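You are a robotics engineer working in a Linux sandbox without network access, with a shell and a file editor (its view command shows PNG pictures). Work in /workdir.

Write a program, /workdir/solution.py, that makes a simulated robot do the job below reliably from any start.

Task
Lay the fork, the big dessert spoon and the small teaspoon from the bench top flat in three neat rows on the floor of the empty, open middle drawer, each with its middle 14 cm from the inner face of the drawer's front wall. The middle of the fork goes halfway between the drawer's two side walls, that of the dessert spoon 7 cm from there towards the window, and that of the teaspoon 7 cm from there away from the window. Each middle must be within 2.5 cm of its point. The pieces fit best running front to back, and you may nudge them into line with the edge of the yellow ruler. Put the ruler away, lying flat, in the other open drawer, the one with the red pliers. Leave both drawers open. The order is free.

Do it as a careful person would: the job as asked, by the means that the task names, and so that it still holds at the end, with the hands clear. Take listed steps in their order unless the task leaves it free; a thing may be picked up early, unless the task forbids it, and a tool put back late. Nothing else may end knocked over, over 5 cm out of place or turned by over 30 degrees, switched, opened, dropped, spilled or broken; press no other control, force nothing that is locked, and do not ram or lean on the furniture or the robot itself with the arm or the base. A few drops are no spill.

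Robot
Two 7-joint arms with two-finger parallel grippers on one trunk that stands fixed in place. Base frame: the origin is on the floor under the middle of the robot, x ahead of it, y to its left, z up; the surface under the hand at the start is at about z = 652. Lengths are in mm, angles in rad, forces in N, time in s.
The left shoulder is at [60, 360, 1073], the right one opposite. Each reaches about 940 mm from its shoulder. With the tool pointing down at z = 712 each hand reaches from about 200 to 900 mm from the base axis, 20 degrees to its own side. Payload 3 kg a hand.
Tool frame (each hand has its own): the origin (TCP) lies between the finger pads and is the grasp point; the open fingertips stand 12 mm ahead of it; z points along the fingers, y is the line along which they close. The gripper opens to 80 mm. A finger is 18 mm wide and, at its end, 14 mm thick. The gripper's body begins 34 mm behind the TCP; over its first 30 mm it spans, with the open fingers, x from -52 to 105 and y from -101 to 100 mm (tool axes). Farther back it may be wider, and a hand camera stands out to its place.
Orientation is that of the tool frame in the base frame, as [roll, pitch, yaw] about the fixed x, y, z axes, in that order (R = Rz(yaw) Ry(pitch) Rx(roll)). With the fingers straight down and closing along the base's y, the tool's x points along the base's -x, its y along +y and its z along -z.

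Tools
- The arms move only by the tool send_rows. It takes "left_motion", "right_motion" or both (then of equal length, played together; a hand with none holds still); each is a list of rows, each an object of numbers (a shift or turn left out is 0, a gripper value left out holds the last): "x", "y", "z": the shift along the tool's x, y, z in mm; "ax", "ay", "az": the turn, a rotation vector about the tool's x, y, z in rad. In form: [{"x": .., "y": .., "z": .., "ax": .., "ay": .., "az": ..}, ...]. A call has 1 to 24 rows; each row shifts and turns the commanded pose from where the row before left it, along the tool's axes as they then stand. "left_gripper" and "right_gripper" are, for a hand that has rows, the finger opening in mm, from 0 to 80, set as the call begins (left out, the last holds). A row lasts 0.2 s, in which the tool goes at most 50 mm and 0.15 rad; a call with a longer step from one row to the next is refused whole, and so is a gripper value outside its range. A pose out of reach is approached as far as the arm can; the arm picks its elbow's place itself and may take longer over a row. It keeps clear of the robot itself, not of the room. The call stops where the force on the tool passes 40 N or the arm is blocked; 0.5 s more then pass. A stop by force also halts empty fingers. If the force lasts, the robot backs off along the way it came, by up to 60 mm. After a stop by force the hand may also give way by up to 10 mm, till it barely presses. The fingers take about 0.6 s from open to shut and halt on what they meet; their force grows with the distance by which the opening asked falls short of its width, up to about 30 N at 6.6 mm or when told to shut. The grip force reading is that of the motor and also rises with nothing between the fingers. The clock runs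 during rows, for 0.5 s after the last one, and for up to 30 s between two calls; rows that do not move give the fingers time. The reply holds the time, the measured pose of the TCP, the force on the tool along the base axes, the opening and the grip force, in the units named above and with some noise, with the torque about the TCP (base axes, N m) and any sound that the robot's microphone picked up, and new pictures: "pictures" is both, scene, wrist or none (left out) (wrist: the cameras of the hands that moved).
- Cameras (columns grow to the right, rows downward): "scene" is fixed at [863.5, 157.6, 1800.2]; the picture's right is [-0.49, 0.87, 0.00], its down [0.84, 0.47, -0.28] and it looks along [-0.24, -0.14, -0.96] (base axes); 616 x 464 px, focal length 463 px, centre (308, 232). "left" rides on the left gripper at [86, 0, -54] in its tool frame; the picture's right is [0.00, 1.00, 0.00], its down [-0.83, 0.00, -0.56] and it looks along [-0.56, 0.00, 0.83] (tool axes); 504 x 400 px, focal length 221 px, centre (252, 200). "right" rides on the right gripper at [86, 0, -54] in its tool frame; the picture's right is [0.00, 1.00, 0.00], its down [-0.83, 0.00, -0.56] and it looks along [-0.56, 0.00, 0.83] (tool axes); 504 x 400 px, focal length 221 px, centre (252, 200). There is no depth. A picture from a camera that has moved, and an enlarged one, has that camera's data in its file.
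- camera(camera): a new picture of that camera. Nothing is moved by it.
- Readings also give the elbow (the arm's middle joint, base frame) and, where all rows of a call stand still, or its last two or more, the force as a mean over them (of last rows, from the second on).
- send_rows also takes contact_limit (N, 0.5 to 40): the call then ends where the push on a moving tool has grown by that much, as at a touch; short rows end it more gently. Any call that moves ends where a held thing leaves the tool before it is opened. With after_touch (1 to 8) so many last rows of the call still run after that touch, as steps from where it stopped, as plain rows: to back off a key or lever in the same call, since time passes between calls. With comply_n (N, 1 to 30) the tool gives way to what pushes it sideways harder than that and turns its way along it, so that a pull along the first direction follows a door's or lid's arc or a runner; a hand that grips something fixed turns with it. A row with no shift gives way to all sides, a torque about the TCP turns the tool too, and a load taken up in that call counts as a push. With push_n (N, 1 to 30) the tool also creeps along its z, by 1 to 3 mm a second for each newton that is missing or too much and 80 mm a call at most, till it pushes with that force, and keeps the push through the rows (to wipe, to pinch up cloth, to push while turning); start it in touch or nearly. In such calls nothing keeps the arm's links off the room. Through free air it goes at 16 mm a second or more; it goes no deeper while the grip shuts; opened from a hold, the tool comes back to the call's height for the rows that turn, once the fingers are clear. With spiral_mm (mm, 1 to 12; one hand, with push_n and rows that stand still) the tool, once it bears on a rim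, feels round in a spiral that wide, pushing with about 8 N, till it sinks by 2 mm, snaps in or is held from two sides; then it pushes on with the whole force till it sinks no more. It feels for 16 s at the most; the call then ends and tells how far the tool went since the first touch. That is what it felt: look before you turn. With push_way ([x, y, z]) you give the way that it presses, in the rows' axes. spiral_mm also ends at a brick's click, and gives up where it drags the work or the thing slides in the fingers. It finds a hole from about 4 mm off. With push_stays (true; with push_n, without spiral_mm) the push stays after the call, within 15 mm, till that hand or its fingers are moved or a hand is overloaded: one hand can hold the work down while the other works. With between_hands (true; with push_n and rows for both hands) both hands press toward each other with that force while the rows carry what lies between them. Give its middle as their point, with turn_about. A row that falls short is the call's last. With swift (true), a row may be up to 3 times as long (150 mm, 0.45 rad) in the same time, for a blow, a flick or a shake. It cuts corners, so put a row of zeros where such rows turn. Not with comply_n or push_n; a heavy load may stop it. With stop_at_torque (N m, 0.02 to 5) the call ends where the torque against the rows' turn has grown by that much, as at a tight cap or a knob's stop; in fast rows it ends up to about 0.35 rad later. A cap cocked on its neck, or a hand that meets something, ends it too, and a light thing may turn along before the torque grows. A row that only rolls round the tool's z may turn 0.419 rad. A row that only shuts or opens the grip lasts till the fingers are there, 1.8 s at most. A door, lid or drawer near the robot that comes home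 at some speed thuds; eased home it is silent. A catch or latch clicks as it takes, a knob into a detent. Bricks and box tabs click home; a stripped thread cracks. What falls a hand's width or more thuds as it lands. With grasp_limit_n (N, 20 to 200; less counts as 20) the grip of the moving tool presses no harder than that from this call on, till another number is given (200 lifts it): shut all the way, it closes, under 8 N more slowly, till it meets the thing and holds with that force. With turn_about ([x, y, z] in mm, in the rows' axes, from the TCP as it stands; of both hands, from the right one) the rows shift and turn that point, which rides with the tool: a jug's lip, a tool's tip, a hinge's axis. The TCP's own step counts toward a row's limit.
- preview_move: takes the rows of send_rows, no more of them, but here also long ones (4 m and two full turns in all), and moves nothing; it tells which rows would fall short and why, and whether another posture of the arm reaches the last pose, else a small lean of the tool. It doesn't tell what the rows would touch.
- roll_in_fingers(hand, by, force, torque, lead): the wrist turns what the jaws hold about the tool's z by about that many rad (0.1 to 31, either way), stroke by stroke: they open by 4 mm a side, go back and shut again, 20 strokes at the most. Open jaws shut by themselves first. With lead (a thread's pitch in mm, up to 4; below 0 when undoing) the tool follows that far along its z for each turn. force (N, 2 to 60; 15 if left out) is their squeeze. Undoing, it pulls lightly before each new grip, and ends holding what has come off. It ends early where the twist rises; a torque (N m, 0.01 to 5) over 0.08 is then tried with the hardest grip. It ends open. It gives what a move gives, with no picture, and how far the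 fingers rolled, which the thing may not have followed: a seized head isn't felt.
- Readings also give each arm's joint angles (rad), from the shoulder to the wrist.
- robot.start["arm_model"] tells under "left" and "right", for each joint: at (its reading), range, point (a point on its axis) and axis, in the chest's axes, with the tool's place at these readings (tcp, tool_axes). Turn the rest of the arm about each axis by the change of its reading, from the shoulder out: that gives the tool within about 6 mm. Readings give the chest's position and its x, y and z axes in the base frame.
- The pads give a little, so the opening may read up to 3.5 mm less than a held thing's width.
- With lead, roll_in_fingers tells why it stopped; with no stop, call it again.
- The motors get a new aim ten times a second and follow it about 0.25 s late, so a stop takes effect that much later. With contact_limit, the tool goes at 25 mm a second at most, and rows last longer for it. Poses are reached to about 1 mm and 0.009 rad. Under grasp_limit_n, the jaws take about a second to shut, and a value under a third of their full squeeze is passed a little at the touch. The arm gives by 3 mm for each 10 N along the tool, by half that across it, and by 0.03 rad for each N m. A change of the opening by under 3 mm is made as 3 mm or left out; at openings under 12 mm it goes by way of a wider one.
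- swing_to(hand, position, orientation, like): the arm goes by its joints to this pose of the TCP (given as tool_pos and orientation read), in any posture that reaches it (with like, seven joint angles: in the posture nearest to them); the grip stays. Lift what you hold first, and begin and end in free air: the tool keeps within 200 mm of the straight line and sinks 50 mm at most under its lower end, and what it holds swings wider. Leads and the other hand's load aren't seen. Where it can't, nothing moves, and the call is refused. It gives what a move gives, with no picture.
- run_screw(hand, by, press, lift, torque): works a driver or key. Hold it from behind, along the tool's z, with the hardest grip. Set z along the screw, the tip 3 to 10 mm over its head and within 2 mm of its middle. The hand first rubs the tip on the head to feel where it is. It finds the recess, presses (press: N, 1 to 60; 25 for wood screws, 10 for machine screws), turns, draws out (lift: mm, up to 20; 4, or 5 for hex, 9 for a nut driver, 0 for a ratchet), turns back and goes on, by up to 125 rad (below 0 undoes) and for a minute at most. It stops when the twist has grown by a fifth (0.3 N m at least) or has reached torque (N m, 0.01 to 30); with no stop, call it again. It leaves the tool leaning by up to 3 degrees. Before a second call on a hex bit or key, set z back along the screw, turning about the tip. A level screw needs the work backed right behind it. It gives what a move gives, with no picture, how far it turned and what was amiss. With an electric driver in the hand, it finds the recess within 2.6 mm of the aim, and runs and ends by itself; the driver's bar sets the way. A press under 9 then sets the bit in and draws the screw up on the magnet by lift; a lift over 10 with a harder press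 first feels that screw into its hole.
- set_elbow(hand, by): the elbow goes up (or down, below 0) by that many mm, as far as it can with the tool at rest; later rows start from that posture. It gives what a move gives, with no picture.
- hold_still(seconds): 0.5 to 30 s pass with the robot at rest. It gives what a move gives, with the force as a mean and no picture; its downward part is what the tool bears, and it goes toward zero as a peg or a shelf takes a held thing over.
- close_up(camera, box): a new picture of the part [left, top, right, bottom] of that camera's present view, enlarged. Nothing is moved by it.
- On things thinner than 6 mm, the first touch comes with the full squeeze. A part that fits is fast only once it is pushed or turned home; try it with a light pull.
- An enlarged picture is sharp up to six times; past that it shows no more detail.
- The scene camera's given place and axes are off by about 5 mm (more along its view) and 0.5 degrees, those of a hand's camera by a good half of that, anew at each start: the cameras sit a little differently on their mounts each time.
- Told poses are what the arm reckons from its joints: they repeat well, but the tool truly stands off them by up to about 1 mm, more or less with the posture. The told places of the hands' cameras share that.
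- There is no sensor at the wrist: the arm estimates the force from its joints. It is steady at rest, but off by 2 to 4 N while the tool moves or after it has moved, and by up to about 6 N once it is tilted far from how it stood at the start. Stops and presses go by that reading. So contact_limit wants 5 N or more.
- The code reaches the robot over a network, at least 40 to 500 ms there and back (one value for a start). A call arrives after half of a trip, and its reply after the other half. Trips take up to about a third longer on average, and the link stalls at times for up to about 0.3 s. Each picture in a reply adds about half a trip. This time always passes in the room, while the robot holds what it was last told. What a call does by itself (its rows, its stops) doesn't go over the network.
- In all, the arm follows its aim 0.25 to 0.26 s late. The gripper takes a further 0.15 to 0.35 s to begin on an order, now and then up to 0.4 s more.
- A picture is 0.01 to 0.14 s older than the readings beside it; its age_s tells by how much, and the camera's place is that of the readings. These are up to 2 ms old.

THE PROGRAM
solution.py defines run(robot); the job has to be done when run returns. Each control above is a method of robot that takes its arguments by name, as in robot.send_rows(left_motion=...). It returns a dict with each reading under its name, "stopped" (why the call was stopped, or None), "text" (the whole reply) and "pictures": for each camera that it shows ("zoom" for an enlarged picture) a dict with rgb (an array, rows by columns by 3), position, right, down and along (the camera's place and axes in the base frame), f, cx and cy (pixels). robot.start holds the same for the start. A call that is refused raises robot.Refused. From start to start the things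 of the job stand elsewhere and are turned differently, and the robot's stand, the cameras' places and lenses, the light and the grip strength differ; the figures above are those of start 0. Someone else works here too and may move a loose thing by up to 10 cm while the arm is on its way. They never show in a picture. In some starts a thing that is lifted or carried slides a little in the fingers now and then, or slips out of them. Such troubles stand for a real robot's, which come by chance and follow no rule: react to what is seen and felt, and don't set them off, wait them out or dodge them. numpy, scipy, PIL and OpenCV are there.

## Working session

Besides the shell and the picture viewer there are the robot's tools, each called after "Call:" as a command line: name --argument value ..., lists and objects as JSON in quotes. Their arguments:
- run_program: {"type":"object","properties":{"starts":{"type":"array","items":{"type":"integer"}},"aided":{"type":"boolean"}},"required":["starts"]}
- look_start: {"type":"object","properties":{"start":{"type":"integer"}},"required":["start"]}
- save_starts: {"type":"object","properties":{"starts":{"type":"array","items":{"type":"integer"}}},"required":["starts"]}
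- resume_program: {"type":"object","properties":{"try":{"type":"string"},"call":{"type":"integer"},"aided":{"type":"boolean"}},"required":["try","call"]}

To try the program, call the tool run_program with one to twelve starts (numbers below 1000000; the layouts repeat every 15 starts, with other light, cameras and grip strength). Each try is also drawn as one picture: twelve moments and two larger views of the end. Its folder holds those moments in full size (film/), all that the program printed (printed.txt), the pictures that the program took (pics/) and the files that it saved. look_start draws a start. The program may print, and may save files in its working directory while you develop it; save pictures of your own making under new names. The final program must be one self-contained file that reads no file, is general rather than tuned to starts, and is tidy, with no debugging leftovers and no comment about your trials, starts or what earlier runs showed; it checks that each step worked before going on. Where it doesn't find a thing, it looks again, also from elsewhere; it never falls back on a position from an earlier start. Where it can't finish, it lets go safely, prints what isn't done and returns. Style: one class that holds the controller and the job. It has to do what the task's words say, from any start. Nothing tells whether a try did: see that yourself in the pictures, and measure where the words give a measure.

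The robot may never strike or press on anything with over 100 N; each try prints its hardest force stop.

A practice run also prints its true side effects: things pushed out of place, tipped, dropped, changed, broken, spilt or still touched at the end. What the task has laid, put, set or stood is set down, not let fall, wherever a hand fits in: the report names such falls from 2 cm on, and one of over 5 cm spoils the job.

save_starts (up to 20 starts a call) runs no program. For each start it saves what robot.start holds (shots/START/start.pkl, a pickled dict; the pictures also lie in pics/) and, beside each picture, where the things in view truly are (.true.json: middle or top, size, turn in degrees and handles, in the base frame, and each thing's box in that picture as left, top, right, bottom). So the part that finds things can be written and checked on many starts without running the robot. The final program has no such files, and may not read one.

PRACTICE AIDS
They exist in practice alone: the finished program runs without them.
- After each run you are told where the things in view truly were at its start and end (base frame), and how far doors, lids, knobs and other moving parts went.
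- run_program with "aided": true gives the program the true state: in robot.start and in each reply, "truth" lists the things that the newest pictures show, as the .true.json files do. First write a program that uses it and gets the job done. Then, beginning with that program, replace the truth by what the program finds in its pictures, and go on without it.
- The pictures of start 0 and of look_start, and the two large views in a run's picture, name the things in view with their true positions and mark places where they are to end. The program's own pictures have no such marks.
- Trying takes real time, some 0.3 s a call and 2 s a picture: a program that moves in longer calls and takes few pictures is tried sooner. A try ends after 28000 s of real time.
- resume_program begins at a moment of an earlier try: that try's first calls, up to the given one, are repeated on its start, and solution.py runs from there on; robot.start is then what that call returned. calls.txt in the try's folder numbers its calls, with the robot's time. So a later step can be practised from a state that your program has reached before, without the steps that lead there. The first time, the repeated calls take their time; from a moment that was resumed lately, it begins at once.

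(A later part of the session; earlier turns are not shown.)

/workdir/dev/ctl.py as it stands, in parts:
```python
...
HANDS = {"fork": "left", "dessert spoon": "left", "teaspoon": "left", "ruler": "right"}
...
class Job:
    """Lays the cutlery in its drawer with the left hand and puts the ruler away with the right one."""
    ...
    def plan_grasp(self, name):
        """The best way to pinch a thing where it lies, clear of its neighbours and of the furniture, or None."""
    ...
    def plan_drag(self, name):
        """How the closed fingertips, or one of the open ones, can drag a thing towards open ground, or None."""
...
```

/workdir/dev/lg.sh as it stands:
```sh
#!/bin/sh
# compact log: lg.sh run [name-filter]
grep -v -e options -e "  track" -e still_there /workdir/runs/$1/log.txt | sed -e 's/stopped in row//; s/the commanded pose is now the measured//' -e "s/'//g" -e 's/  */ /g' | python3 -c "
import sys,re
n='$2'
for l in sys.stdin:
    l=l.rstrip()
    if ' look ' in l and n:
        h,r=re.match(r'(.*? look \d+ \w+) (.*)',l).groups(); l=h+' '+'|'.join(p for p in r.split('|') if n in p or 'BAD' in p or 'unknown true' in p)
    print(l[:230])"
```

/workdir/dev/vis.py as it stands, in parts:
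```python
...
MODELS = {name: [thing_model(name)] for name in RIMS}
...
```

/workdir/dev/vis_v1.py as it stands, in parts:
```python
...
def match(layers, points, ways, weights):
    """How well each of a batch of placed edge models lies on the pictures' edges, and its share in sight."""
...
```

Call:
run_program --starts '[501,506,600,601,602,603,604,605,606,607,608,609]'

```text
start 501: the program ran to its end; ended at 176 s after 100 calls; force stops 0; side effects: none; picture: runs/047_start501/film.png
truly, at the start (base frame, mm): fork middle [761.0, 176.0, 811.0], turned -10.0 degrees; silverware drawer inside top [540.0, 200.0, 652.0], turned -90.0 degrees; dessert spoon middle [802.0, 282.0, 809.0], turned 15.0 degrees; teaspoon middle [753.0, 95.0, 807.0], turned -20.0 degrees; ruler middle [708.0, -231.0, 801.0], turned -90.0 degrees; tool drawer inside top [540.0, -265.0, 652.0], turned -90.0 degrees; silverware drawer middle [525.0, 200.0, 674.0], slid to 330.0 (shut 0.0, open 330.0); tool drawer middle [525.0, -265.0, 674.0], slid to 330.0 (shut 0.0, open 330.0); pliers middle [437.0, -172.0, 660.0], turned -86.0 degrees
truly, at the end (base frame, mm): fork middle [521.0, 199.0, 663.0], turned 0.0 degrees; silverware drawer inside top [540.0, 200.0, 652.0], turned -90.0 degrees; dessert spoon middle [521.0, 269.0, 661.0], turned 0.0 degrees; teaspoon middle [520.0, 129.0, 659.0], turned 0.0 degrees; ruler middle [519.0, -272.0, 653.0], turned 91.0 degrees; tool drawer inside top [540.0, -265.0, 652.0], turned -90.0 degrees; tool drawer middle [525.0, -265.0, 674.0], slid to 330.0 (shut 0.0, open 330.0); silverware drawer middle [525.0, 200.0, 674.0], slid to 330.0 (shut 0.0, open 330.0); pliers middle [437.0, -172.0, 660.0], turned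 -86.0 degrees; punch pin middle [900.0, -460.0, 873.0], slid to 0.0 (shut 0.0, open 16.0)
truly, parts that move: silverware drawer slides from 0 (shut) to 330 (open) mm: 330 at the start, 330 to 330 on the way, 330 at the end; tool drawer slides from 0 (shut) to 330 (open) mm: 330 at the start, 330 to 330 on the way, 330 at the end; punch pin slides from 0 (shut) to 16 (open) mm: 0 at the start, 0 to 0 on the way, 0 at the end; punch lever turns from 0 (shut) to 80 (open) degrees: -0 at the start, -0 to -0 on the way, -0 at the end; silver blank length turns from 0 (shut) to 75 (open) degrees: 0 at the start, 0 to 0 on the way, 0 at the end; stock drawer slides from 0 (shut) to 330 (open) mm: 0 at the start, 0 to 0 on the way, 0 at the end; silver blank length turns from 0 (shut) to 75 (open) degrees: 0 at the start, 0 to 0 on the way, 0 at the end; silver blank length turns from 0 (shut) to 75 (open) degrees: 0 at the start, 0 to 0 on the way, 0 at the end

start 506: the program ran to its end; ended at 208 s after 124 calls; force stops 0; side effects: none; picture: runs/047_start506/film.png
truly, at the start (base frame, mm): fork middle [781.0, 214.0, 811.0], turned -10.0 degrees; silverware drawer inside top [540.0, 200.0, 652.0], turned -90.0 degrees; dessert spoon middle [799.0, 300.0, 809.0], turned 15.0 degrees; teaspoon middle [796.0, 95.0, 807.0], turned -20.0 degrees; ruler middle [774.0, -236.0, 801.0], turned 103.0 degrees; tool drawer inside top [540.0, -265.0, 652.0], turned -90.0 degrees; tool drawer middle [525.0, -265.0, 674.0], slid to 330.0 (shut 0.0, open 330.0); pliers middle [437.0, -172.0, 660.0], turned -86.0 degrees; silverware drawer middle [525.0, 200.0, 674.0], slid to 330.0 (shut 0.0, open 330.0)
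truly, at the end (base frame, mm): fork middle [528.0, 198.0, 663.0], turned 0.0 degrees; silverware drawer inside top [540.0, 200.0, 652.0], turned -90.0 degrees; dessert spoon middle [525.0, 268.0, 661.0], turned 0.0 degrees; teaspoon middle [526.0, 129.0, 659.0], turned 3.0 degrees; ruler middle [520.0, -265.0, 653.0], turned -90.0 degrees; tool drawer inside top [540.0, -265.0, 652.0], turned -90.0 degrees; tool drawer middle [525.0, -265.0, 674.0], slid to 329.9 (shut 0.0, open 330.0); silverware drawer middle [525.0, 200.0, 674.0], slid to 330.0 (shut 0.0, open 330.0); pliers middle [438.0, -172.0, 660.0], turned -86.0 degrees; punch pin middle [900.0, -460.0, 873.0], slid to 0.0 (shut 0.0, open 16.0); punch lever middle [925.0, -460.0, 1048.0], turned to -0.0 degrees (shut 0.0, open 80.0)
truly, parts that move: tool drawer slides from 0 (shut) to 330 (open) mm: 330 at the start, 329.9 to 330 on the way, 329.9 at the end; silverware drawer slides from 0 (shut) to 330 (open) mm: 330 at the start, 330 to 330 on the way, 330 at the end; punch lever turns from 0 (shut) to 80 (open) degrees: -0 at the start, -0 to -0 on the way, -0 at the end; punch pin slides from 0 (shut) to 16 (open) mm: 0 at the start, 0 to 0 on the way, 0 at the end

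start 600: the program ran to its end; ended at 198 s after 110 calls; force stops 0; side effects: none; picture: runs/047_start600/film.png
truly, at the start (base frame, mm): fork middle [774.0, 236.0, 811.0], turned -10.0 degrees; silverware drawer inside top [540.0, 250.0, 652.0], turned -90.0 degrees; dessert spoon middle [800.0, 347.0, 809.0], turned 15.0 degrees; teaspoon middle [792.0, 143.0, 807.0], turned -20.0 degrees; ruler middle [806.0, -168.0, 801.0], turned -104.0 degrees; tool drawer inside top [540.0, -215.0, 652.0], turned -90.0 degrees; silverware drawer middle [525.0, 250.0, 674.0], slid to 330.0 (shut 0.0, open 330.0); tool drawer middle [525.0, -215.0, 674.0], slid to 330.0 (shut 0.0, open 330.0)
truly, at the end (base frame, mm): fork middle [527.0, 247.0, 663.0], turned 0.0 degrees; silverware drawer inside top [540.0, 250.0, 652.0], turned -90.0 degrees; dessert spoon middle [527.0, 313.0, 661.0], turned -4.0 degrees; teaspoon middle [524.0, 177.0, 659.0], turned 0.0 degrees; ruler middle [518.0, -212.0, 653.0], turned -90.0 degrees; tool drawer inside top [540.0, -215.0, 652.0], turned -90.0 degrees; tool drawer middle [525.0, -215.0, 674.0], slid to 330.0 (shut 0.0, open 330.0); silverware drawer middle [525.0, 250.0, 674.0], slid to 330.0 (shut 0.0, open 330.0); pliers middle [437.0, -122.0, 660.0], turned -86.0 degrees; punch pin middle [900.0, -410.0, 873.0], slid to 0.0 (shut 0.0, open 16.0); punch lever middle [925.0, -410.0, 1048.0], turned to -0.0 degrees (shut 0.0, open 80.0)
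truly, parts that move: silverware drawer slides from 0 (shut) to 330 (open) mm: 330 at the start, 330 to 330 on the way, 330 at the end; tool drawer slides from 0 (shut) to 330 (open) mm: 330 at the start, 330 to 330 on the way, 330 at the end; punch lever turns from 0 (shut) to 80 (open) degrees: -0 at the start, -0 to -0 on the way, -0 at the end; silver blank length turns from 0 (shut) to 75 (open) degrees: 0 at the start, 0 to 0 on the way, 0 at the end; stock drawer slides from 0 (shut) to 330 (open) mm: 0 at the start, 0 to 0 on the way, 0 at the end; punch pin slides from 0 (shut) to 16 (open) mm: 0 at the start, 0 to 0 on the way, 0 at the end

start 601: the program ran to its end; ended at 156 s after 95 calls; force stops 0; side effects: none; picture: runs/047_start601/film.png
truly, at the start (base frame, mm): fork middle [783.0, 161.0, 811.0], turned -10.0 degrees; silverware drawer inside top [540.0, 200.0, 652.0], turned -90.0 degrees; dessert spoon middle [800.0, 280.0, 809.0], turned 15.0 degrees; teaspoon middle [790.0, 60.0, 807.0], turned -20.0 degrees; ruler middle [798.0, -165.0, 801.0], turned -130.0 degrees; tool drawer inside top [540.0, -265.0, 652.0], turned -90.0 degrees; tool drawer middle [525.0, -265.0, 674.0], slid to 330.0 (shut 0.0, open 330.0); silverware drawer middle [525.0, 200.0, 674.0], slid to 330.0 (shut 0.0, open 330.0); pliers middle [437.0, -172.0, 660.0], turned -86.0 degrees
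truly, at the end (base frame, mm): fork middle [527.0, 199.0, 663.0], turned 0.0 degrees; silverware drawer inside top [540.0, 200.0, 652.0], turned -90.0 degrees; dessert spoon middle [525.0, 270.0, 661.0], turned 0.0 degrees; teaspoon middle [525.0, 130.0, 659.0], turned -1.0 degrees; ruler middle [520.0, -263.0, 653.0], turned 90.0 degrees; tool drawer inside top [540.0, -265.0, 652.0], turned -90.0 degrees; tool drawer middle [525.0, -265.0, 674.0], slid to 330.0 (shut 0.0, open 330.0); silverware drawer middle [525.0, 200.0, 674.0], slid to 330.0 (shut 0.0, open 330.0); pliers middle [437.0, -172.0, 660.0], turned -86.0 degrees; punch pin middle [900.0, -460.0, 873.0], slid to 0.0 (shut 0.0, open 16.0); punch lever middle [925.0, -460.0, 1048.0], turned to -0.0 degrees (shut 0.0, open 80.0)
truly, parts that move: tool drawer slides from 0 (shut) to 330 (open) mm: 330 at the start, 330 to 330 on the way, 330 at the end; silverware drawer slides from 0 (shut) to 330 (open) mm: 330 at the start, 330 to 330 on the way, 330 at the end; silver blank length turns from 0 (shut) to 75 (open) degrees: 0 at the start, 0 to 0 on the way, 0 at the end; punch pin slides from 0 (shut) to 16 (open) mm: 0 at the start, 0 to 0 on the way, 0 at the end; punch lever turns from 0 (shut) to 80 (open) degrees: -0 at the start, -0 to -0 on the way, -0 at the end

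start 602: the program ran to its end; ended at 213 s after 123 calls; force stops 0; side effects: none; picture: runs/047_start602/film.png
truly, at the start (base frame, mm): fork middle [780.0, 180.0, 811.0], turned -10.0 degrees; silverware drawer inside top [540.0, 200.0, 652.0], turned -90.0 degrees; dessert spoon middle [799.0, 270.0, 809.0], turned 15.0 degrees; teaspoon middle [780.0, 70.0, 807.0], turned -20.0 degrees; ruler middle [756.0, -223.0, 801.0], turned 74.0 degrees; tool drawer inside top [540.0, -265.0, 652.0], turned -90.0 degrees; tool drawer middle [525.0, -265.0, 674.0], slid to 330.0 (shut 0.0, open 330.0); silverware drawer middle [525.0, 200.0, 674.0], slid to 330.0 (shut 0.0, open 330.0)
truly, at the end (base frame, mm): fork middle [519.0, 195.0, 663.0], turned 0.0 degrees; silverware drawer inside top [540.0, 200.0, 652.0], turned -90.0 degrees; dessert spoon middle [518.0, 266.0, 661.0], turned 0.0 degrees; teaspoon middle [518.0, 125.0, 659.0], turned 0.0 degrees; ruler middle [520.0, -271.0, 653.0], turned -90.0 degrees; tool drawer inside top [540.0, -265.0, 652.0], turned -90.0 degrees; tool drawer middle [525.0, -265.0, 674.0], slid to 330.0 (shut 0.0, open 330.0); silverware drawer middle [525.0, 200.0, 674.0], slid to 330.0 (shut 0.0, open 330.0); pliers middle [437.0, -171.0, 660.0], turned -86.0 degrees; punch pin middle [900.0, -460.0, 873.0], slid to 0.0 (shut 0.0, open 16.0); punch lever middle [925.0, -460.0, 1048.0], turned to -0.0 degrees (shut 0.0, open 80.0)
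truly, parts that move: tool drawer slides from 0 (shut) to 330 (open) mm: 330 at the start, 330 to 330 on the way, 330 at the end; silverware drawer slides from 0 (shut) to 330 (open) mm: 330 at the start, 330 to 330 on the way, 330 at the end; silver blank length turns from 0 (shut) to 75 (open) degrees: 0 at the start, 0 to 0 on the way, 0 at the end; silver blank length turns from 0 (shut) to 75 (open) degrees: 0 at the start, 0 to 0 on the way, 0 at the end; silver blank length turns from 0 (shut) to 75 (open) degrees: 0 at the start, 0 to 0 on the way, 0 at the end; silver blank length turns from 0 (shut) to 75 (open) degrees: 0 at the start, 0 to 0 on the way, 0 at the end; punch lever turns from 0 (shut) to 80 (open) degrees: -0 at the start, -0 to -0 on the way, -0 at the end; punch pin slides from 0 (shut) to 16 (open) mm: 0 at the start, 0 to 0 on the way, 0 at the end

start 603: the program ran to its end; ended at 162 s after 100 calls; force stops 0; side effects: none; picture: runs/047_start603/film.png
truly, at the start (base frame, mm): fork middle [776.0, 142.0, 811.0], turned -10.0 degrees; silverware drawer inside top [540.0, 150.0, 652.0], turned -90.0 degrees; dessert spoon middle [763.0, 270.0, 809.0], turned 15.0 degrees; teaspoon middle [737.0, 56.0, 807.0], turned -20.0 degrees; ruler middle [774.0, -385.0, 801.0], turned -68.0 degrees; tool drawer inside top [540.0, -315.0, 652.0], turned -90.0 degrees; silverware drawer middle [525.0, 150.0, 674.0], slid to 330.0 (shut 0.0, open 330.0); small letter stamp middle [965.0, 253.0, 803.0], turned -96.0 degrees; tool drawer middle [525.0, -315.0, 674.0], slid to 330.0 (shut 0.0, open 330.0); small letter stamp middle [970.0, 221.0, 803.0], turned -82.0 degrees; punch lever middle [925.0, -510.0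, 1048.0], turned to -0.0 degrees (shut 0.0, open 80.0); finished cuff bracelet middle [952.0, 450.0, 803.0], turned -10.0 degrees; heart stamp middle [995.0, 193.0, 803.0], turned -87.0 degrees; pliers middle [437.0, -222.0, 660.0], turned -86.0 degrees
truly, at the end (base frame, mm): fork middle [524.0, 146.0, 663.0], turned -1.0 degrees; silverware drawer inside top [540.0, 150.0, 652.0], turned -90.0 degrees; dessert spoon middle [521.0, 217.0, 661.0], turned 1.0 degrees; teaspoon middle [519.0, 76.0, 659.0], turned -1.0 degrees; ruler middle [518.0, -319.0, 653.0], turned -90.0 degrees; tool drawer inside top [540.0, -315.0, 652.0], turned -90.0 degrees; tool drawer middle [525.0, -315.0, 674.0], slid to 330.0 (shut 0.0, open 330.0); silverware drawer middle [525.0, 150.0, 674.0], slid to 330.0 (shut 0.0, open 330.0); pliers middle [437.0, -222.0, 660.0], turned -86.0 degrees; punch pin middle [900.0, -510.0, 873.0], slid to 0.0 (shut 0.0, open 16.0); punch lever middle [925.0, -510.0, 1048.0], turned to -0.0 degrees (shut 0.0, open 80.0)
truly, parts that move: silverware drawer slides from 0 (shut) to 330 (open) mm: 330 at the start, 330 to 330 on the way, 330 at the end; tool drawer slides from 0 (shut) to 330 (open) mm: 330 at the start, 330 to 330 on the way, 330 at the end; punch lever turns from 0 (shut) to 80 (open) degrees: -0 at the start, -0 to -0 on the way, -0 at the end; silver blank length turns from 0 (shut) to 75 (open) degrees: 0 at the start, 0 to 0 on the way, 0 at the end; punch pin slides from 0 (shut) to 16 (open) mm: 0 at the start, 0 to 0 on the way, 0 at the end

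start 604: the program ran to its end; ended at 255 s after 136 calls; force stops 0; side effects: none; picture: runs/047_start604/film.png
truly, at the start (base frame, mm): fork middle [786.0, 202.0, 811.0], turned -10.0 degrees; silverware drawer inside top [540.0, 200.0, 652.0], turned -90.0 degrees; dessert spoon middle [780.0, 300.0, 809.0], turned 15.0 degrees; teaspoon middle [730.0, 93.0, 807.0], turned -20.0 degrees; ruler middle [750.0, -127.0, 801.0], turned -145.0 degrees; tool drawer inside top [540.0, -265.0, 652.0], turned -90.0 degrees; punch lever middle [925.0, -460.0, 1048.0], turned to -0.0 degrees (shut 0.0, open 80.0); silverware drawer middle [525.0, 200.0, 674.0], slid to 330.0 (shut 0.0, open 330.0); punch pin middle [900.0, -460.0, 873.0], slid to 0.0 (shut 0.0, open 16.0); tool drawer middle [525.0, -265.0, 674.0], slid to 330.0 (shut 0.0, open 330.0)
truly, at the end (base frame, mm): fork middle [524.0, 202.0, 663.0], turned 0.0 degrees; silverware drawer inside top [540.0, 200.0, 652.0], turned -90.0 degrees; dessert spoon middle [525.0, 270.0, 661.0], turned 180.0 degrees; teaspoon middle [525.0, 132.0, 659.0], turned 0.0 degrees; ruler middle [523.0, -267.0, 653.0], turned -90.0 degrees; tool drawer inside top [540.0, -265.0, 652.0], turned -90.0 degrees; tool drawer middle [525.0, -265.0, 674.0], slid to 330.0 (shut 0.0, open 330.0); silverware drawer middle [525.0, 200.0, 674.0], slid to 330.0 (shut 0.0, open 330.0); pliers middle [437.0, -171.0, 660.0], turned -86.0 degrees; punch pin middle [900.0, -460.0, 873.0], slid to 0.0 (shut 0.0, open 16.0); punch lever middle [925.0, -460.0, 1048.0], turned to -0.0 degrees (shut 0.0, open 80.0)
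truly, parts that move: punch lever turns from 0 (shut) to 80 (open) degrees: -0 at the start, -0 to -0 on the way, -0 at the end; silverware drawer slides from 0 (shut) to 330 (open) mm: 330 at the start, 330 to 330 on the way, 330 at the end; punch pin slides from 0 (shut) to 16 (open) mm: 0 at the start, 0 to 0 on the way, 0 at the end; tool drawer slides from 0 (shut) to 330 (open) mm: 330 at the start, 330 to 330 on the way, 330 at the end; silver blank length turns from 0 (shut) to 75 (open) degrees: 0 at the start, 0 to 0 on the way, 0 at the end; silver blank length turns from 0 (shut) to 75 (open) degrees: 0 at the start, 0 to 0 on the way, 0 at the end; silver blank length turns from 0 (shut) to 75 (open) degrees: 0 at the start, 0 to 0 on the way, 0 at the end; silver blank length turns from 0 (shut) to 75 (open) degrees: 0 at the start, 0 to 0 on the way, 0 at the end

start 605: the program ran to its end; ended at 190 s after 107 calls; force stops 0; side effects: none; picture: runs/047_start605/film.png
truly, at the start (base frame, mm): fork middle [761.0, 264.0, 811.0], turned -10.0 degrees; silverware drawer inside top [540.0, 250.0, 652.0], turned -90.0 degrees; dessert spoon middle [780.0, 350.0, 809.0], turned 15.0 degrees; teaspoon middle [788.0, 145.0, 807.0], turned -20.0 degrees; ruler middle [737.0, -169.0, 801.0], turned 136.0 degrees; tool drawer inside top [540.0, -215.0, 652.0], turned -90.0 degrees; silverware drawer middle [525.0, 250.0, 674.0], slid to 330.0 (shut 0.0, open 330.0); punch lever middle [925.0, -410.0, 1048.0], turned to -0.0 degrees (shut 0.0, open 80.0); punch pin middle [900.0, -410.0, 873.0], slid to 0.0 (shut 0.0, open 16.0); tool drawer middle [525.0, -215.0, 674.0], slid to 330.0 (shut 0.0, open 330.0)
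truly, at the end (base frame, mm): fork middle [525.0, 246.0, 663.0], turned 0.0 degrees; silverware drawer inside top [540.0, 250.0, 652.0], turned -90.0 degrees; dessert spoon middle [521.0, 315.0, 661.0], turned 0.0 degrees; teaspoon middle [524.0, 176.0, 659.0], turned 0.0 degrees; ruler middle [519.0, -216.0, 653.0], turned 90.0 degrees; tool drawer inside top [540.0, -215.0, 652.0], turned -90.0 degrees; tool drawer middle [525.0, -215.0, 674.0], slid to 330.0 (shut 0.0, open 330.0); silverware drawer middle [525.0, 250.0, 674.0], slid to 330.0 (shut 0.0, open 330.0); pliers middle [437.0, -122.0, 660.0], turned -86.0 degrees; punch pin middle [900.0, -410.0, 873.0], slid to 0.0 (shut 0.0, open 16.0); punch lever middle [925.0, -410.0, 1048.0], turned to -0.0 degrees (shut 0.0, open 80.0)
truly, parts that move: silverware drawer slides from 0 (shut) to 330 (open) mm: 330 at the start, 330 to 330 on the way, 330 at the end; punch lever turns from 0 (shut) to 80 (open) degrees: -0 at the start, -0 to -0 on the way, -0 at the end; punch pin slides from 0 (shut) to 16 (open) mm: 0 at the start, 0 to 0 on the way, 0 at the end; tool drawer slides from 0 (shut) to 330 (open) mm: 330 at the start, 330 to 330 on the way, 330 at the end; silver blank length turns from 0 (shut) to 75 (open) degrees: 0 at the start, 0 to 0 on the way, 0 at the end

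start 606: the program ran to its end; ended at 178 s after 101 calls; force stops 0; side effects: none; picture: runs/047_start606/film.png
truly, at the start (base frame, mm): fork middle [761.0, 176.0, 811.0], turned -10.0 degrees; silverware drawer inside top [540.0, 200.0, 652.0], turned -90.0 degrees; dessert spoon middle [802.0, 282.0, 809.0], turned 15.0 degrees; teaspoon middle [753.0, 95.0, 807.0], turned -20.0 degrees; ruler middle [708.0, -231.0, 801.0], turned -90.0 degrees; tool drawer inside top [540.0, -265.0, 652.0], turned -90.0 degrees; tool drawer middle [525.0, -265.0, 674.0], slid to 330.0 (shut 0.0, open 330.0); pliers middle [437.0, -171.0, 660.0], turned -86.0 degrees; silverware drawer middle [525.0, 200.0, 674.0], slid to 330.0 (shut 0.0, open 330.0)
truly, at the end (base frame, mm): fork middle [521.0, 196.0, 663.0], turned 0.0 degrees; silverware drawer inside top [540.0, 200.0, 652.0], turned -90.0 degrees; dessert spoon middle [520.0, 266.0, 661.0], turned -1.0 degrees; teaspoon middle [518.0, 126.0, 659.0], turned 0.0 degrees; ruler middle [522.0, -267.0, 653.0], turned 90.0 degrees; tool drawer inside top [540.0, -265.0, 652.0], turned -90.0 degrees; tool drawer middle [525.0, -265.0, 674.0], slid to 330.0 (shut 0.0, open 330.0); silverware drawer middle [525.0, 200.0, 674.0], slid to 330.0 (shut 0.0, open 330.0); pliers middle [437.0, -171.0, 660.0], turned -86.0 degrees; punch pin middle [900.0, -460.0, 873.0], slid to 0.0 (shut 0.0, open 16.0); punch lever middle [925.0, -460.0, 1048.0], turned to -0.0 degrees (shut 0.0, open 80.0)
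truly, parts that move: tool drawer slides from 0 (shut) to 330 (open) mm: 330 at the start, 330 to 330 on the way, 330 at the end; silverware drawer slides from 0 (shut) to 330 (open) mm: 330 at the start, 330 to 330 on the way, 330 at the end; punch pin slides from 0 (shut) to 16 (open) mm: 0 at the start, 0 to 0 on the way, 0 at the end; punch lever turns from 0 (shut) to 80 (open) degrees: -0 at the start, -0 to -0 on the way, -0 at the end; silver blank length turns from 0 (shut) to 75 (open) degrees: 0 at the start, 0 to 0 on the way, 0 at the end; silver blank length turns from 0 (shut) to 75 (open) degrees: 0 at the start, 0 to 0 on the way, 0 at the end; silver blank length turns from 0 (shut) to 75 (open) degrees: 0 at the start, 0 to 0 on the way, 0 at the end; silver blank length turns from 0 (shut) to 75 (open) degrees: 0 at the start, 0 to 0 on the way, 0 at the end

start 607: the program ran to its end; ended at 173 s after 95 calls; force stops 0; side effects: none; picture: runs/047_start607/film.png
truly, at the start (base frame, mm): fork middle [766.0, 174.0, 811.0], turned -10.0 degrees; silverware drawer inside top [540.0, 200.0, 652.0], turned -90.0 degrees; dessert spoon middle [780.0, 300.0, 809.0], turned 15.0 degrees; teaspoon middle [734.0, 68.0, 807.0], turned -20.0 degrees; ruler middle [764.0, -230.0, 801.0], turned -53.0 degrees; tool drawer inside top [540.0, -265.0, 652.0], turned -90.0 degrees; tool drawer middle [525.0, -265.0, 674.0], slid to 330.0 (shut 0.0, open 330.0); silverware drawer middle [525.0, 200.0, 674.0], slid to 330.0 (shut 0.0, open 330.0); pliers middle [437.0, -172.0, 660.0], turned -86.0 degrees; punch lever middle [925.0, -460.0, 1048.0], turned to -0.0 degrees (shut 0.0, open 80.0); small letter stamp middle [965.0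, 303.0, 803.0], turned -96.0 degrees; finished cuff bracelet middle [952.0, 500.0, 803.0], turned -10.0 degrees; small letter stamp middle [970.0, 271.0, 803.0], turned -82.0 degrees
truly, at the end (base frame, mm): fork middle [526.0, 201.0, 663.0], turned 0.0 degrees; silverware drawer inside top [540.0, 200.0, 652.0], turned -90.0 degrees; dessert spoon middle [522.0, 270.0, 661.0], turned -1.0 degrees; teaspoon middle [524.0, 132.0, 659.0], turned 0.0 degrees; ruler middle [523.0, -268.0, 653.0], turned 90.0 degrees; tool drawer inside top [540.0, -265.0, 652.0], turned -90.0 degrees; tool drawer middle [525.0, -265.0, 674.0], slid to 330.0 (shut 0.0, open 330.0); silverware drawer middle [525.0, 200.0, 674.0], slid to 330.0 (shut 0.0, open 330.0); pliers middle [437.0, -172.0, 660.0], turned -86.0 degrees; punch pin middle [900.0, -460.0, 873.0], slid to 0.0 (shut 0.0, open 16.0); punch lever middle [925.0, -460.0, 1048.0], turned to -0.0 degrees (shut 0.0, open 80.0)
truly, parts that move: tool drawer slides from 0 (shut) to 330 (open) mm: 330 at the start, 330 to 330 on the way, 330 at the end; silverware drawer slides from 0 (shut) to 330 (open) mm: 330 at the start, 330 to 330 on the way, 330 at the end; punch lever turns from 0 (shut) to 80 (open) degrees: -0 at the start, -0 to -0 on the way, -0 at the end; silver blank length turns from 0 (shut) to 75 (open) degrees: 0 at the start, 0 to 0 on the way, 0 at the end; stock drawer slides from 0 (shut) to 330 (open) mm: 0 at the start, 0 to 0 on the way, 0 at the end; punch pin slides from 0 (shut) to 16 (open) mm: 0 at the start, 0 to 0 on the way, 0 at the end

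start 608: the program ran to its end; ended at 183 s after 105 calls; force stops 0; side effects: none; picture: runs/047_start608/film.png
truly, at the start (base frame, mm): fork middle [716.0, 184.0, 811.0], turned -10.0 degrees; silverware drawer inside top [490.0, 200.0, 652.0], turned -90.0 degrees; dessert spoon middle [713.0, 315.0, 809.0], turned 15.0 degrees; teaspoon middle [697.0, 93.0, 807.0], turned -20.0 degrees; ruler middle [704.0, -140.0, 801.0], turned -113.0 degrees; punch lever middle [875.0, -460.0, 1048.0], turned to -0.0 degrees (shut 0.0, open 80.0); blue masking tape roll middle [994.0, -142.0, 816.0], turned -90.0 degrees; steel dish middle [989.0, -151.0, 814.0], turned -90.0 degrees; punch pin middle [850.0, -460.0, 873.0], slid to 0.0 (shut 0.0, open 16.0); tool drawer middle [475.0, -265.0, 674.0], slid to 330.0 (shut 0.0, open 330.0); silverware drawer middle [475.0, 200.0, 674.0], slid to 330.0 (shut 0.0, open 330.0)
truly, at the end (base frame, mm): fork middle [472.0, 196.0, 663.0], turned 0.0 degrees; silverware drawer inside top [490.0, 200.0, 652.0], turned -90.0 degrees; dessert spoon middle [473.0, 267.0, 661.0], turned -1.0 degrees; teaspoon middle [471.0, 127.0, 659.0], turned 0.0 degrees; ruler middle [470.0, -270.0, 653.0], turned 89.0 degrees; tool drawer inside top [490.0, -265.0, 652.0], turned -90.0 degrees; wall lamp switch middle [470.0, -605.0, 1125.0], turned to 25.0 degrees (shut -25.0, open 25.0); tool drawer middle [475.0, -265.0, 674.0], slid to 330.0 (shut 0.0, open 330.0); silverware drawer middle [475.0, 200.0, 674.0], slid to 330.0 (shut 0.0, open 330.0); pliers middle [387.0, -171.0, 660.0], turned -86.0 degrees; punch pin middle [850.0, -460.0, 873.0], slid to 0.0 (shut 0.0, open 16.0); punch lever middle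 [875.0, -460.0, 1048.0], turned to -0.0 degrees (shut 0.0, open 80.0)
truly, parts that move: punch lever turns from 0 (shut) to 80 (open) degrees: -0 at the start, -0 to -0 on the way, -0 at the end; punch pin slides from 0 (shut) to 16 (open) mm: 0 at the start, 0 to 0 on the way, 0 at the end; tool drawer slides from 0 (shut) to 330 (open) mm: 330 at the start, 330 to 330 on the way, 330 at the end; silverware drawer slides from 0 (shut) to 330 (open) mm: 330 at the start, 330 to 330 on the way, 330 at the end; wall lamp switch turns from -25 (shut) to 25 (open) degrees: 25 at the start, 25 to 25 on the way, 25 at the end; silver blank length turns from 0 (shut) to 75 (open) degrees: 0 at the start, 0 to 0 on the way, 0 at the end

start 609: the program ran to its end; ended at 168 s after 105 calls; force stops 0; side effects: none; picture: runs/047_start609/film.png
truly, at the start (base frame, mm): fork middle [738.0, 140.0, 811.0], turned -10.0 degrees; silverware drawer inside top [490.0, 150.0, 652.0], turned -90.0 degrees; dessert spoon middle [759.0, 263.0, 809.0], turned 15.0 degrees; teaspoon middle [699.0, 26.0, 807.0], turned -20.0 degrees; ruler middle [705.0, -179.0, 801.0], turned -60.0 degrees; tool drawer inside top [490.0, -315.0, 652.0], turned -90.0 degrees; punch lever middle [875.0, -510.0, 1048.0], turned to -0.0 degrees (shut 0.0, open 80.0); tool drawer middle [475.0, -315.0, 674.0], slid to 330.0 (shut 0.0, open 330.0); punch pin middle [850.0, -510.0, 873.0], slid to 0.0 (shut 0.0, open 16.0); finished cuff bracelet middle [902.0, 450.0, 803.0], turned -10.0 degrees
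truly, at the end (base frame, mm): fork middle [477.0, 146.0, 663.0], turned 0.0 degrees; silverware drawer inside top [490.0, 150.0, 652.0], turned -90.0 degrees; dessert spoon middle [476.0, 217.0, 661.0], turned -1.0 degrees; teaspoon middle [474.0, 77.0, 659.0], turned 0.0 degrees; ruler middle [470.0, -311.0, 653.0], turned 90.0 degrees; tool drawer inside top [490.0, -315.0, 652.0], turned -90.0 degrees; tool drawer middle [475.0, -315.0, 674.0], slid to 330.0 (shut 0.0, open 330.0); silverware drawer middle [475.0, 150.0, 674.0], slid to 329.9 (shut 0.0, open 330.0); pliers middle [387.0, -222.0, 660.0], turned -86.0 degrees; punch pin middle [850.0, -510.0, 873.0], slid to 0.0 (shut 0.0, open 16.0); punch lever middle [875.0, -510.0, 1048.0], turned to -0.0 degrees (shut 0.0, open 80.0)
truly, parts that move: punch lever turns from 0 (shut) to 80 (open) degrees: -0 at the start, -0 to -0 on the way, -0 at the end; tool drawer slides from 0 (shut) to 330 (open) mm: 330 at the start, 330 to 330 on the way, 330 at the end; punch pin slides from 0 (shut) to 16 (open) mm: 0 at the start, 0 to 0 on the way, 0 at the end; silverware drawer slides from 0 (shut) to 330 (open) mm: 330 at the start, 329.9 to 330 on the way, 329.9 at the end; silver blank length turns from 0 (shut) to 75 (open) degrees: 0 at the start, 0 to 0 on the way, 0 at the end; silver blank length turns from 0 (shut) to 75 (open) degrees: 0 at the start, 0 to 0 on the way, 0 at the end; silver blank length turns from 0 (shut) to 75 (open) degrees: 0 at the start, 0 to 0 on the way, 0 at the end; silver blank length turns from 0 (shut) to 75 (open) degrees: 0 at the start, 0 to 0 on the way, 0 at the end
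```

```bash
cd /workdir && cp dev/solution_final.py solution.py && python - <<'EOF'
import re,glob,numpy as np,collections
rows=[]
for f in sorted(glob.glob('runs/047_*/log.txt')):
    for l in open(f):
        m=re.match(r'(\S+) (\S+) (\w+) (\S+) n=(\d+) (\[.*?\]) -> (\[.*?\]) w=(\S+) F=(\[.*?\]) ?(.*)',l)
        t,d,h,w,n,a,b,wd,F,st=m.groups()
        rows.append((f[9:17],float(t),float(d),h,w,int(n),eval(a),eval(b),float(wd),np.linalg.norm(eval(F)),st))
print('largest forces')
for r in sorted(rows,key=lambda r:-r[9])[:8]: print(r[0],r[1],r[3],r[4],round(r[9],1),r[10][:120])
print('slips')
for r in rows:
    if 'left the tool' in r[10]: print(r[0],r[1],r[3],r[4],r[6][:3],r[7][:3])
print('rises')
d=[r for r in rows if r[4]=='handle>move']
print(collections.Counter(r[2] for r in d))
for r in d:
    if r[2]>1.35: print(r[:9])
x=[float(m.group(1)) for r in rows if (m:=re.search(r'changed by ([\d.]+)',r[10]))]
print(np.percentile(x,[0,50,90,99,100])); print([r[10] for r in rows if 'changed by' in r[10]][0])
EOF
```

```text
largest forces
start607 1.5 right survey>move 5.2 
start601 106.8 right handle>pick>touch_down>move 5.0 stopped in row 9 (right hand): the force on the tool changed by as much as was asked; the commanded pose now lies on the
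start604 63.9 left handle>lay>carry>move 4.9 
start607 168.2 right park>travel>move 4.8 
start600 95.4 left handle>lay>carry>move 4.7 
start608 7.2 left survey>move 4.7 
start601 93.1 left find>look>travel>move 4.5 
start608 163.3 right handle>lay>touch_down>move 4.2 stopped in row 8 (right hand): the force on the tool changed by as much as was asked; the commanded pose now lies on the
slips
start506 89.0 left handle>lay>carry>move [729.8, 37.8, 843.9] [709.7, 126.1, 844.3]
start506 139.3 right handle>lay>carry>move [775.1, -235.8, 814.4] [684.0, -237.2, 816.1]
start602 122.4 right handle>lay>carry>move [755.3, -223.3, 812.8] [684.3, -225.3, 814.9]
start604 65.7 left handle>lay>carry>move [710.6, 272.8, 844.5] [567.2, 271.9, 844.0]
start604 126.2 left handle>lay>carry>move [739.6, 36.4, 845.1] [710.3, 131.4, 844.4]
start604 183.0 right handle>lay>carry>move [739.4, -134.1, 813.7] [674.7, -179.1, 815.6]
start604 203.2 right handle>lay>carry>move [693.0, -171.6, 813.4] [684.6, -260.3, 815.4]
start605 121.8 right handle>lay>carry>move [734.0, -166.4, 813.2] [681.0, -178.9, 815.1]
rises
Counter({1.2: 19, 1.1: 17, 1.0: 17, 1.3: 10, 0.9: 7, 1.4: 4, 1.8: 3, 1.6: 2, 2.1: 1, 1.5: 1})
('start501', 109.1, 1.4, 'right', 'handle>move', 2, [707.5, -229.4, 846.1, 1.57, -0.0], [706.8, -228.7, 906.0, 1.57, 0.0], 80.0)
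('start506', 165.5, 1.8, 'right', 'handle>move', 2, [684.7, -265.7, 816.6, -0.0, -0.01], [684.8, -265.2, 875.9, -0.0, -0.01], 46.8)
('start600', 49.1, 1.8, 'left', 'handle>move', 2, [798.8, 347.8, 843.4, 0.26, -0.0], [799.0, 348.0, 902.9, 0.26, -0.01], 79.9)
('start600', 120.9, 1.6, 'right', 'handle>move', 2, [803.7, -169.9, 844.0, 1.31, 0.01], [803.1, -169.8, 903.8, 1.31, 0.01], 79.9)
('start600', 153.0, 1.6, 'right', 'handle>move', 2, [630.5, -217.2, 845.4, 0.01, -0.01], [630.2, -217.9, 904.3, 0.01, -0.01], 79.5)
('start603', 16.8, 1.4, 'left', 'handle>move', 2, [773.4, 143.2, 844.5, -0.18, 0.01], [773.5, 143.0, 904.2, -0.18, 0.01], 80.1)
('start604', 107.9, 1.8, 'left', 'handle>move', 2, [730.2, 93.9, 843.8, -0.41, -0.0], [730.2, 93.7, 903.4, -0.41, -0.0], 79.8)
('start604', 159.4, 1.4, 'left', 'handle>move', 2, [526.2, 131.5, 665.7, 0.0, -0.0], [526.2, 132.4, 725.4, 0.0, -0.0], 18.8)
('start604', 206.8, 2.1, 'right', 'handle>move', 2, [684.6, -260.7, 815.5, 0.04, -0.0], [685.4, -259.9, 875.6, 0.04, -0.0], 0.0)
('start608', 18.7, 1.4, 'left', 'handle>move', 2, [711.0, 185.9, 845.2, -0.18, 0.0], [712.1, 186.5, 904.7, -0.18, 0.01], 80.1)
('start608', 114.3, 1.5, 'right', 'handle>move', 2, [702.5, -142.1, 844.1, 1.17, -0.0], [701.6, -142.0, 903.9, 1.17, -0.0], 80.1)Traceback (most recent call last):
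  File "<stdin>", line 19, in <module>
    return _quantile_unchecked(
        a, q, axis, out, overwrite_input, method, keepdims, weights)
    return _ureduce(a,
                    func=_quantile_ureduce_func,
    ...<5 lines>...
                    overwrite_input=overwrite_input,
                    method=method)
    r = func(a, **kwargs)
    result = _quantile(arr,
                       quantiles=q,
    ...<2 lines>...
                       out=out,
                       weights=wgt)
    slices_having_nans = np.isnan(arr[-1, ...])
                                  ~~~^^^^^^^^^
IndexError: index -1 is out of bounds for axis 0 with size 0
```

```bash
cd /workdir && cat > dev/stress.py <<'EOF'
import numpy as np, time
def run(robot):
    st={'r':robot.start}
    def send(label, rows, **o):
        r = robot.send_rows(right_motion=rows, **o)
        if (r['stopped'] and 'changed by' not in r['stopped']):
            print(h,label, (r['stopped'] or '')[:90])
        st['r']=r
        return r
    out=[]
    for h in list(np.arange(0.8,3.7,0.2))*2:
        send('open',[{}]*3, right_gripper=45)
        z=send('rise',[{'z':-3}]*2)
        z=send('touch',[{'z':2}]*10, contact_limit=6)['right_tool_pos'][2]
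        z1=send('lift',[{'z':-float(h)}])['right_tool_pos'][2]
        r=send('shut',[{}]*3, right_gripper=0)
        out.append((round(z1-z,1),round(r['right_tool_pos'][2]-z,1),r['right_gripper_width'],round(r['right_contact_force'][2])))
        send('slide',[{'x':6},{'x':-6}])
    print(out)
EOF
cp dev/stress.py solution.py
```

```text
(no output)
```

Call:
resume_program --try "039_start501" --call 74

```text
start 501: the program ran to its end; ended at 390 s after 180 calls; force stops 0; side effects: none; picture: runs/048_start501/film.png
truly, at the start (base frame, mm): fork middle [761.0, 176.0, 811.0], turned -10.0 degrees; silverware drawer inside top [540.0, 200.0, 652.0], turned -90.0 degrees; dessert spoon middle [802.0, 282.0, 809.0], turned 15.0 degrees; teaspoon middle [753.0, 95.0, 807.0], turned -20.0 degrees; ruler middle [708.0, -231.0, 801.0], turned -90.0 degrees; tool drawer inside top [540.0, -265.0, 652.0], turned -90.0 degrees; silverware drawer middle [525.0, 200.0, 674.0], slid to 330.0 (shut 0.0, open 330.0); tool drawer middle [525.0, -265.0, 674.0], slid to 330.0 (shut 0.0, open 330.0); pliers middle [437.0, -172.0, 660.0], turned -86.0 degrees
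truly, at the end (base frame, mm): fork middle [521.0, 203.0, 663.0], turned 0.0 degrees; silverware drawer inside top [540.0, 200.0, 652.0], turned -90.0 degrees; dessert spoon middle [523.0, 274.0, 661.0], turned 0.0 degrees; teaspoon middle [521.0, 134.0, 659.0], turned 0.0 degrees; ruler middle [702.0, -231.0, 801.0], turned -89.0 degrees; tool drawer inside top [540.0, -265.0, 652.0], turned -90.0 degrees; tool drawer middle [525.0, -265.0, 674.0], slid to 330.0 (shut 0.0, open 330.0); pliers middle [437.0, -172.0, 660.0], turned -86.0 degrees; silverware drawer middle [525.0, 200.0, 674.0], slid to 330.0 (shut 0.0, open 330.0); steel dish middle [1039.0, -151.0, 814.0], turned -90.0 degrees
truly, parts that move: silverware drawer slides from 0 (shut) to 330 (open) mm: 330 at the start, 330 to 330 on the way, 330 at the end; tool drawer slides from 0 (shut) to 330 (open) mm: 330 at the start, 330 to 330 on the way, 330 at the end
[(0.9, 0.7, 33.0, -1), (0.7, 0.8, 33.0, 0), (0.9, 0.9, 33.0, 0), (1.2, 1.2, 33.0, -1), (1.5, 1.5, 33.0, -1), (1.1, 1.2, 33.0, -1), (2.0, 2.7, 0.0, 2), (1.9, 1.9, 0.0, -1), (2.1, 2.1, 0.0, 0), (2.0, 2.0, 0.0, 2), (2.3, 2.6, 0.0, -1), (3.0, 3.0, 0.0, 0), (3.3, 3.2, 0.0, -1), (3.1, 3.1, 0.0, -2), (3.1, 3.1, 0.0, 1), (0.0, 0.3, 0.0, -1), (0.7, 0.8, 0.0, 0), (0.8, 0.9, 0.0, 0), (1.0, 1.2, 0.0, -1), (1.2, 1.2, 0.0, 0), (1.2, 1.3, 0.0, -2), (2.0, 2.0, 0.0, 0), (1.9, 1.9, 0.0, 0), (2.1, 2.1, 0.0, -2), (2.2, 2.2, 0.0, 0), (2.1, 2.2, 0.0, 0), (2.1, 2.2, 0.0, -1), (2.7, 3.2, 0.0, -2), (2.9, 2.9, 0.0, 0), (3.5, 3.4, 0.0, 2)]
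```

```bash
cd /workdir && cp dev/solution_final.py solution.py && dev/lg.sh 040_start501 teaspoon | grep -v "fit_furn\|camera_off" | sed -n '20,48p' | cut -c1-200; sed -n 1,75p dev/vis.py
```

```text
64 touch_down 0.1
67 lay True
70 look 8 drawer  teaspoon: [752.69 94.06 800.5 -0.34] err 0 -1 1d t0 
70 ===== teaspoon
74 low 9 teaspoon: [752.85 94.53 800.5 -0.35] err 0 -0 0d t0
76 approach {place: [752.85, 94.53, 800.5, -0.35], grip: [0.0, 0.0, 0.0], pose: [752.85, 94.53, 812.8, -0.35, 0.0], opening: 28.92, width: 4.92, rise: 0.0, firm: True, lift: 32.0}
80 touch_down -0.1
83 pick True 5.2
83 plan_set_down [523.53, 134.04, 652.4, 0.0]
86 STOP 5 (left hand): the held thing left the tool; o [555.6, 134.5, 843.8, 0.0, 0.0]
86 MISS [555.6, 134.5, 843.8, 0.0, 0.0] [523.53, 134.04, 696.7, 0.0, 0.0]
86 carry False 0.0
86 lay False
86 PUT_BACK 0.0
90 look 10 drawer  teaspoon: [660.3 124.53 652.4 -3.03] err 4 -2 -4d t176 
90 ===== teaspoon
90 plan_drag None
90 drag False
94 look 11 drawer  teaspoon: [666.42 126.31 652.4 -3.08] err -2 -3 -8d t176 BAD 
94 ===== teaspoon
94 plan_drag None
94 drag False
99 look 12 bench  teaspoon: unknown true [665.0, 123.0, 660.0] 
103 look 13 drawer  teaspoon: [663.59 125.62 652.4 -3.04] err 1 -3 -5d t176 BAD 
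103 ===== teaspoon
103 plan_drag None
103 drag False
107 look 14 drawer  teaspoon: [665.46 127.16 652.4 -3.11] err -1 -4 -9d t176 BAD 
107 ===== teaspoon
"""Lays a fork and two spoons in rows in the empty drawer and puts the ruler in the drawer with the pliers.

The hand cameras find the bench, the drawers and the things by fitting their outlines to the pictures. Each thing is
looked at again just before it is pinched, set down by feel, and handled anew until it is seen to lie in its place.
"""
import itertools
from types import SimpleNamespace

import cv2
import numpy as np
from scipy.ndimage import median_filter
from scipy.spatial.transform import Rotation

# ---------------------------------------------------------------- shapes (mm)

# A thing's rim from its handle end to its head, as it lies: (along, half width, height).
FORK_RIM = np.array([(-96.5, 1.5, 2), (-93.5, 4.2, 2), (-88, 5.4, 1), (-55, 4.8, 2), (-20, 3.4, 5.5), (12, 2.1, 8.5),
                     (20, 4.3, 7), (30, 8.6, 5), (38, 11.6, 3), (50, 12.3, 1), (62, 11.6, 2), (79, 11.4, 9),
                     (96.5, 10.8, 20)])
SPOON_RIM = np.array([(-93.5, 1.5, 1.5), (-91, 4.4, 2), (-86, 5.7, 1), (-60, 5.4, 1.5), (-20, 3.7, 8), (20, 2.4, 13.5),
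                      (32, 3.1, 14), (37, 8.2, 13.5), (45, 14.8, 12), (55, 19, 10), (65, 19.5, 9.5), (75, 17.3, 9.5),
                      (85, 12.4, 9.5), (92, 5.4, 8), (94.5, 1.2, 8)])
RULER_RIM = np.array([(-156, 0, 3), (-156, 17, 3), (156, 17, 3), (156, 0, 3)], float)
RIMS = {"fork": FORK_RIM, "dessert spoon": SPOON_RIM, "teaspoon": 0.742 * SPOON_RIM, "ruler": RULER_RIM}
CUTLERY = ("fork", "dessert spoon", "teaspoon")

# A drawer's own frame: origin on its floor, at the middle of the front wall's inner face, x to the back.
HALF_INSIDE, WALL, WALL_HEIGHT = 190, 12, 73
PANEL_FRONT, PANEL_BACK, PANEL_HALF, PANEL_HEIGHT = -31, -11, 208, 103
BENCH_HEIGHT, BENCH_THICKNESS, FLOOR_UNDER_BENCH = 800, 43, 148

# A hand's camera in the tool frame: its place, and its picture's right, down and line of sight.
CAMERA_PLACE = np.array([86, 0, -54])
CAMERA_AXES = np.array([[0, 1, 0], [-0.826, 0, -0.563], [-0.563, 0, 0.826]])

# One finger in the tool frame, y counted outward from its gripping face: the pad's edge, the whole silhouette.
PAD_EDGES = [[(9, 0, 11.3), (9, 9, 11.3), (9, 9, -3.7), (-9, 8.6, -3.5), (-9, 0, -3.5), (-9, 0, 2.5)],
             [(9, 9, 11.3), (9, 13.8, 11.3), (9, 13.8, -3.8)]]
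FINGER = np.array([(9, -4, 13.5), (9, 16, 13.5), (9, 17, -2), (10, 28, -19), (11, 28, -34), (-10, 9, -29),
                   (-10, 12, -18), (-9, -2, -6), (-9, -2, 15)])


def polyline(corners, pitch):
    """Points about `pitch` apart along a chain of corners, and the direction at each."""
    points, ways = [], []
    for a, b in zip(corners[:-1], corners[1:]):
        a, b = np.array(a, float), np.array(b, float)
        length = np.linalg.norm(b - a)
        n = max(1, round(length / pitch))
        points += [a + (b - a) * (k + 0.5) / n for k in range(n)]
        ways += [(b - a) / length] * n
    return np.array(points), np.array(ways)


def edge_model(chains, pitch):
    points, ways = (np.vstack(part) for part in zip(*(polyline(chain, pitch) for chain in chains)))
    return SimpleNamespace(points=points, ways=ways, probes=None)


def thing_model(name, slope=0.0):
    """A thing's outline, with probes (point, way, gap) inside and outside its two ends and its four stretches."""
    along, half, height = RIMS[name].T
    rim = np.column_stack([along * np.cos(slope), half, height + (along - along[0]) * np.sin(slope)])
    model, length = edge_model([rim, rim[::-1] * [1, -1, 1]], 5), rim[-1, 0]
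    model.rim, model.slope, model.cue = rim, slope, "steel" if name in CUTLERY else "yellow"
    inside = [(*(point * [1, share, 1]), *way, -1.0 * (abs(share) > 0)) for share in (0, 0.8)
              for point, way in zip(model.points, model.ways) if share or point[1] > 0]
    beside = [(*point, *way, gap) for gap in (4, 7.5) for point, way in zip(model.points, model.ways)]
    beyond = [(end[0], side, end[2], 0, -np.sign(end[0]), 0, gap)
              for end in rim[[0, -1]] for gap in (2.5, 5, 10) for side in (-3, 0, 3)]
    model.probes = np.array(inside + beside + beyond)
    kind = np.repeat([0, 1, 2], [len(inside), len(beside), len(beyond)])
    along = model.probes[:, 0]
    stretches = [np.clip(along / length * 2 + 2, 0, 3).astype(int) == k for k in range(4)]
    ends = [end * along > length - 10 for end in (-1, 1)]
```

```bash
cd /workdir && cat > dev/reach.py <<'EOF'
import sys, numpy as np, time
src=open('dev/vis.py').read()+open(sys.argv[1] if len(sys.argv)>1 else 'dev/ctl.py').read()
exec(src)
class R: start={}
def job(ex=650,y=200):
    j=Job(R()); j.bench=np.array([ex,0,800,0.]); j.drawers={'left':np.array([ex-270,y,652,0.]),'right':np.array([ex-270,y-465,652,0.])}
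    j.shapes={n:MODELS[n][0] for n in HANDS}; return j
for name in ('teaspoon','fork'):
  for yaw in (0,np.pi,0.5,1.0,1.57):
    out=''
    for x in range(560,730,10):
        j=job(); j.things={name:np.array([x,125,652,yaw])}
        out+= 'G' if j.plan_grasp(name) is not None else 'd' if j.plan_drag(name) is not None else '.'
    print(name,round(yaw,2),out)
EOF
python dev/reach.py
```

```text
teaspoon 0 GGGGGGGGGGG......
teaspoon 3.14 GGGGGGGGGGd......
teaspoon 0.5 GGGGGGGGGG.......
teaspoon 1.0 GGGGdddd.........
teaspoon 1.57 Gdddd............
fork 0 GGGGGGGGGGGGGG...
fork 3.14 GGGGGGGGGGGGGG...
fork 0.5 GGGGGGGGGGdd.....
fork 1.0 GGGGGddd.........
fork 1.57 Gdddd............
```

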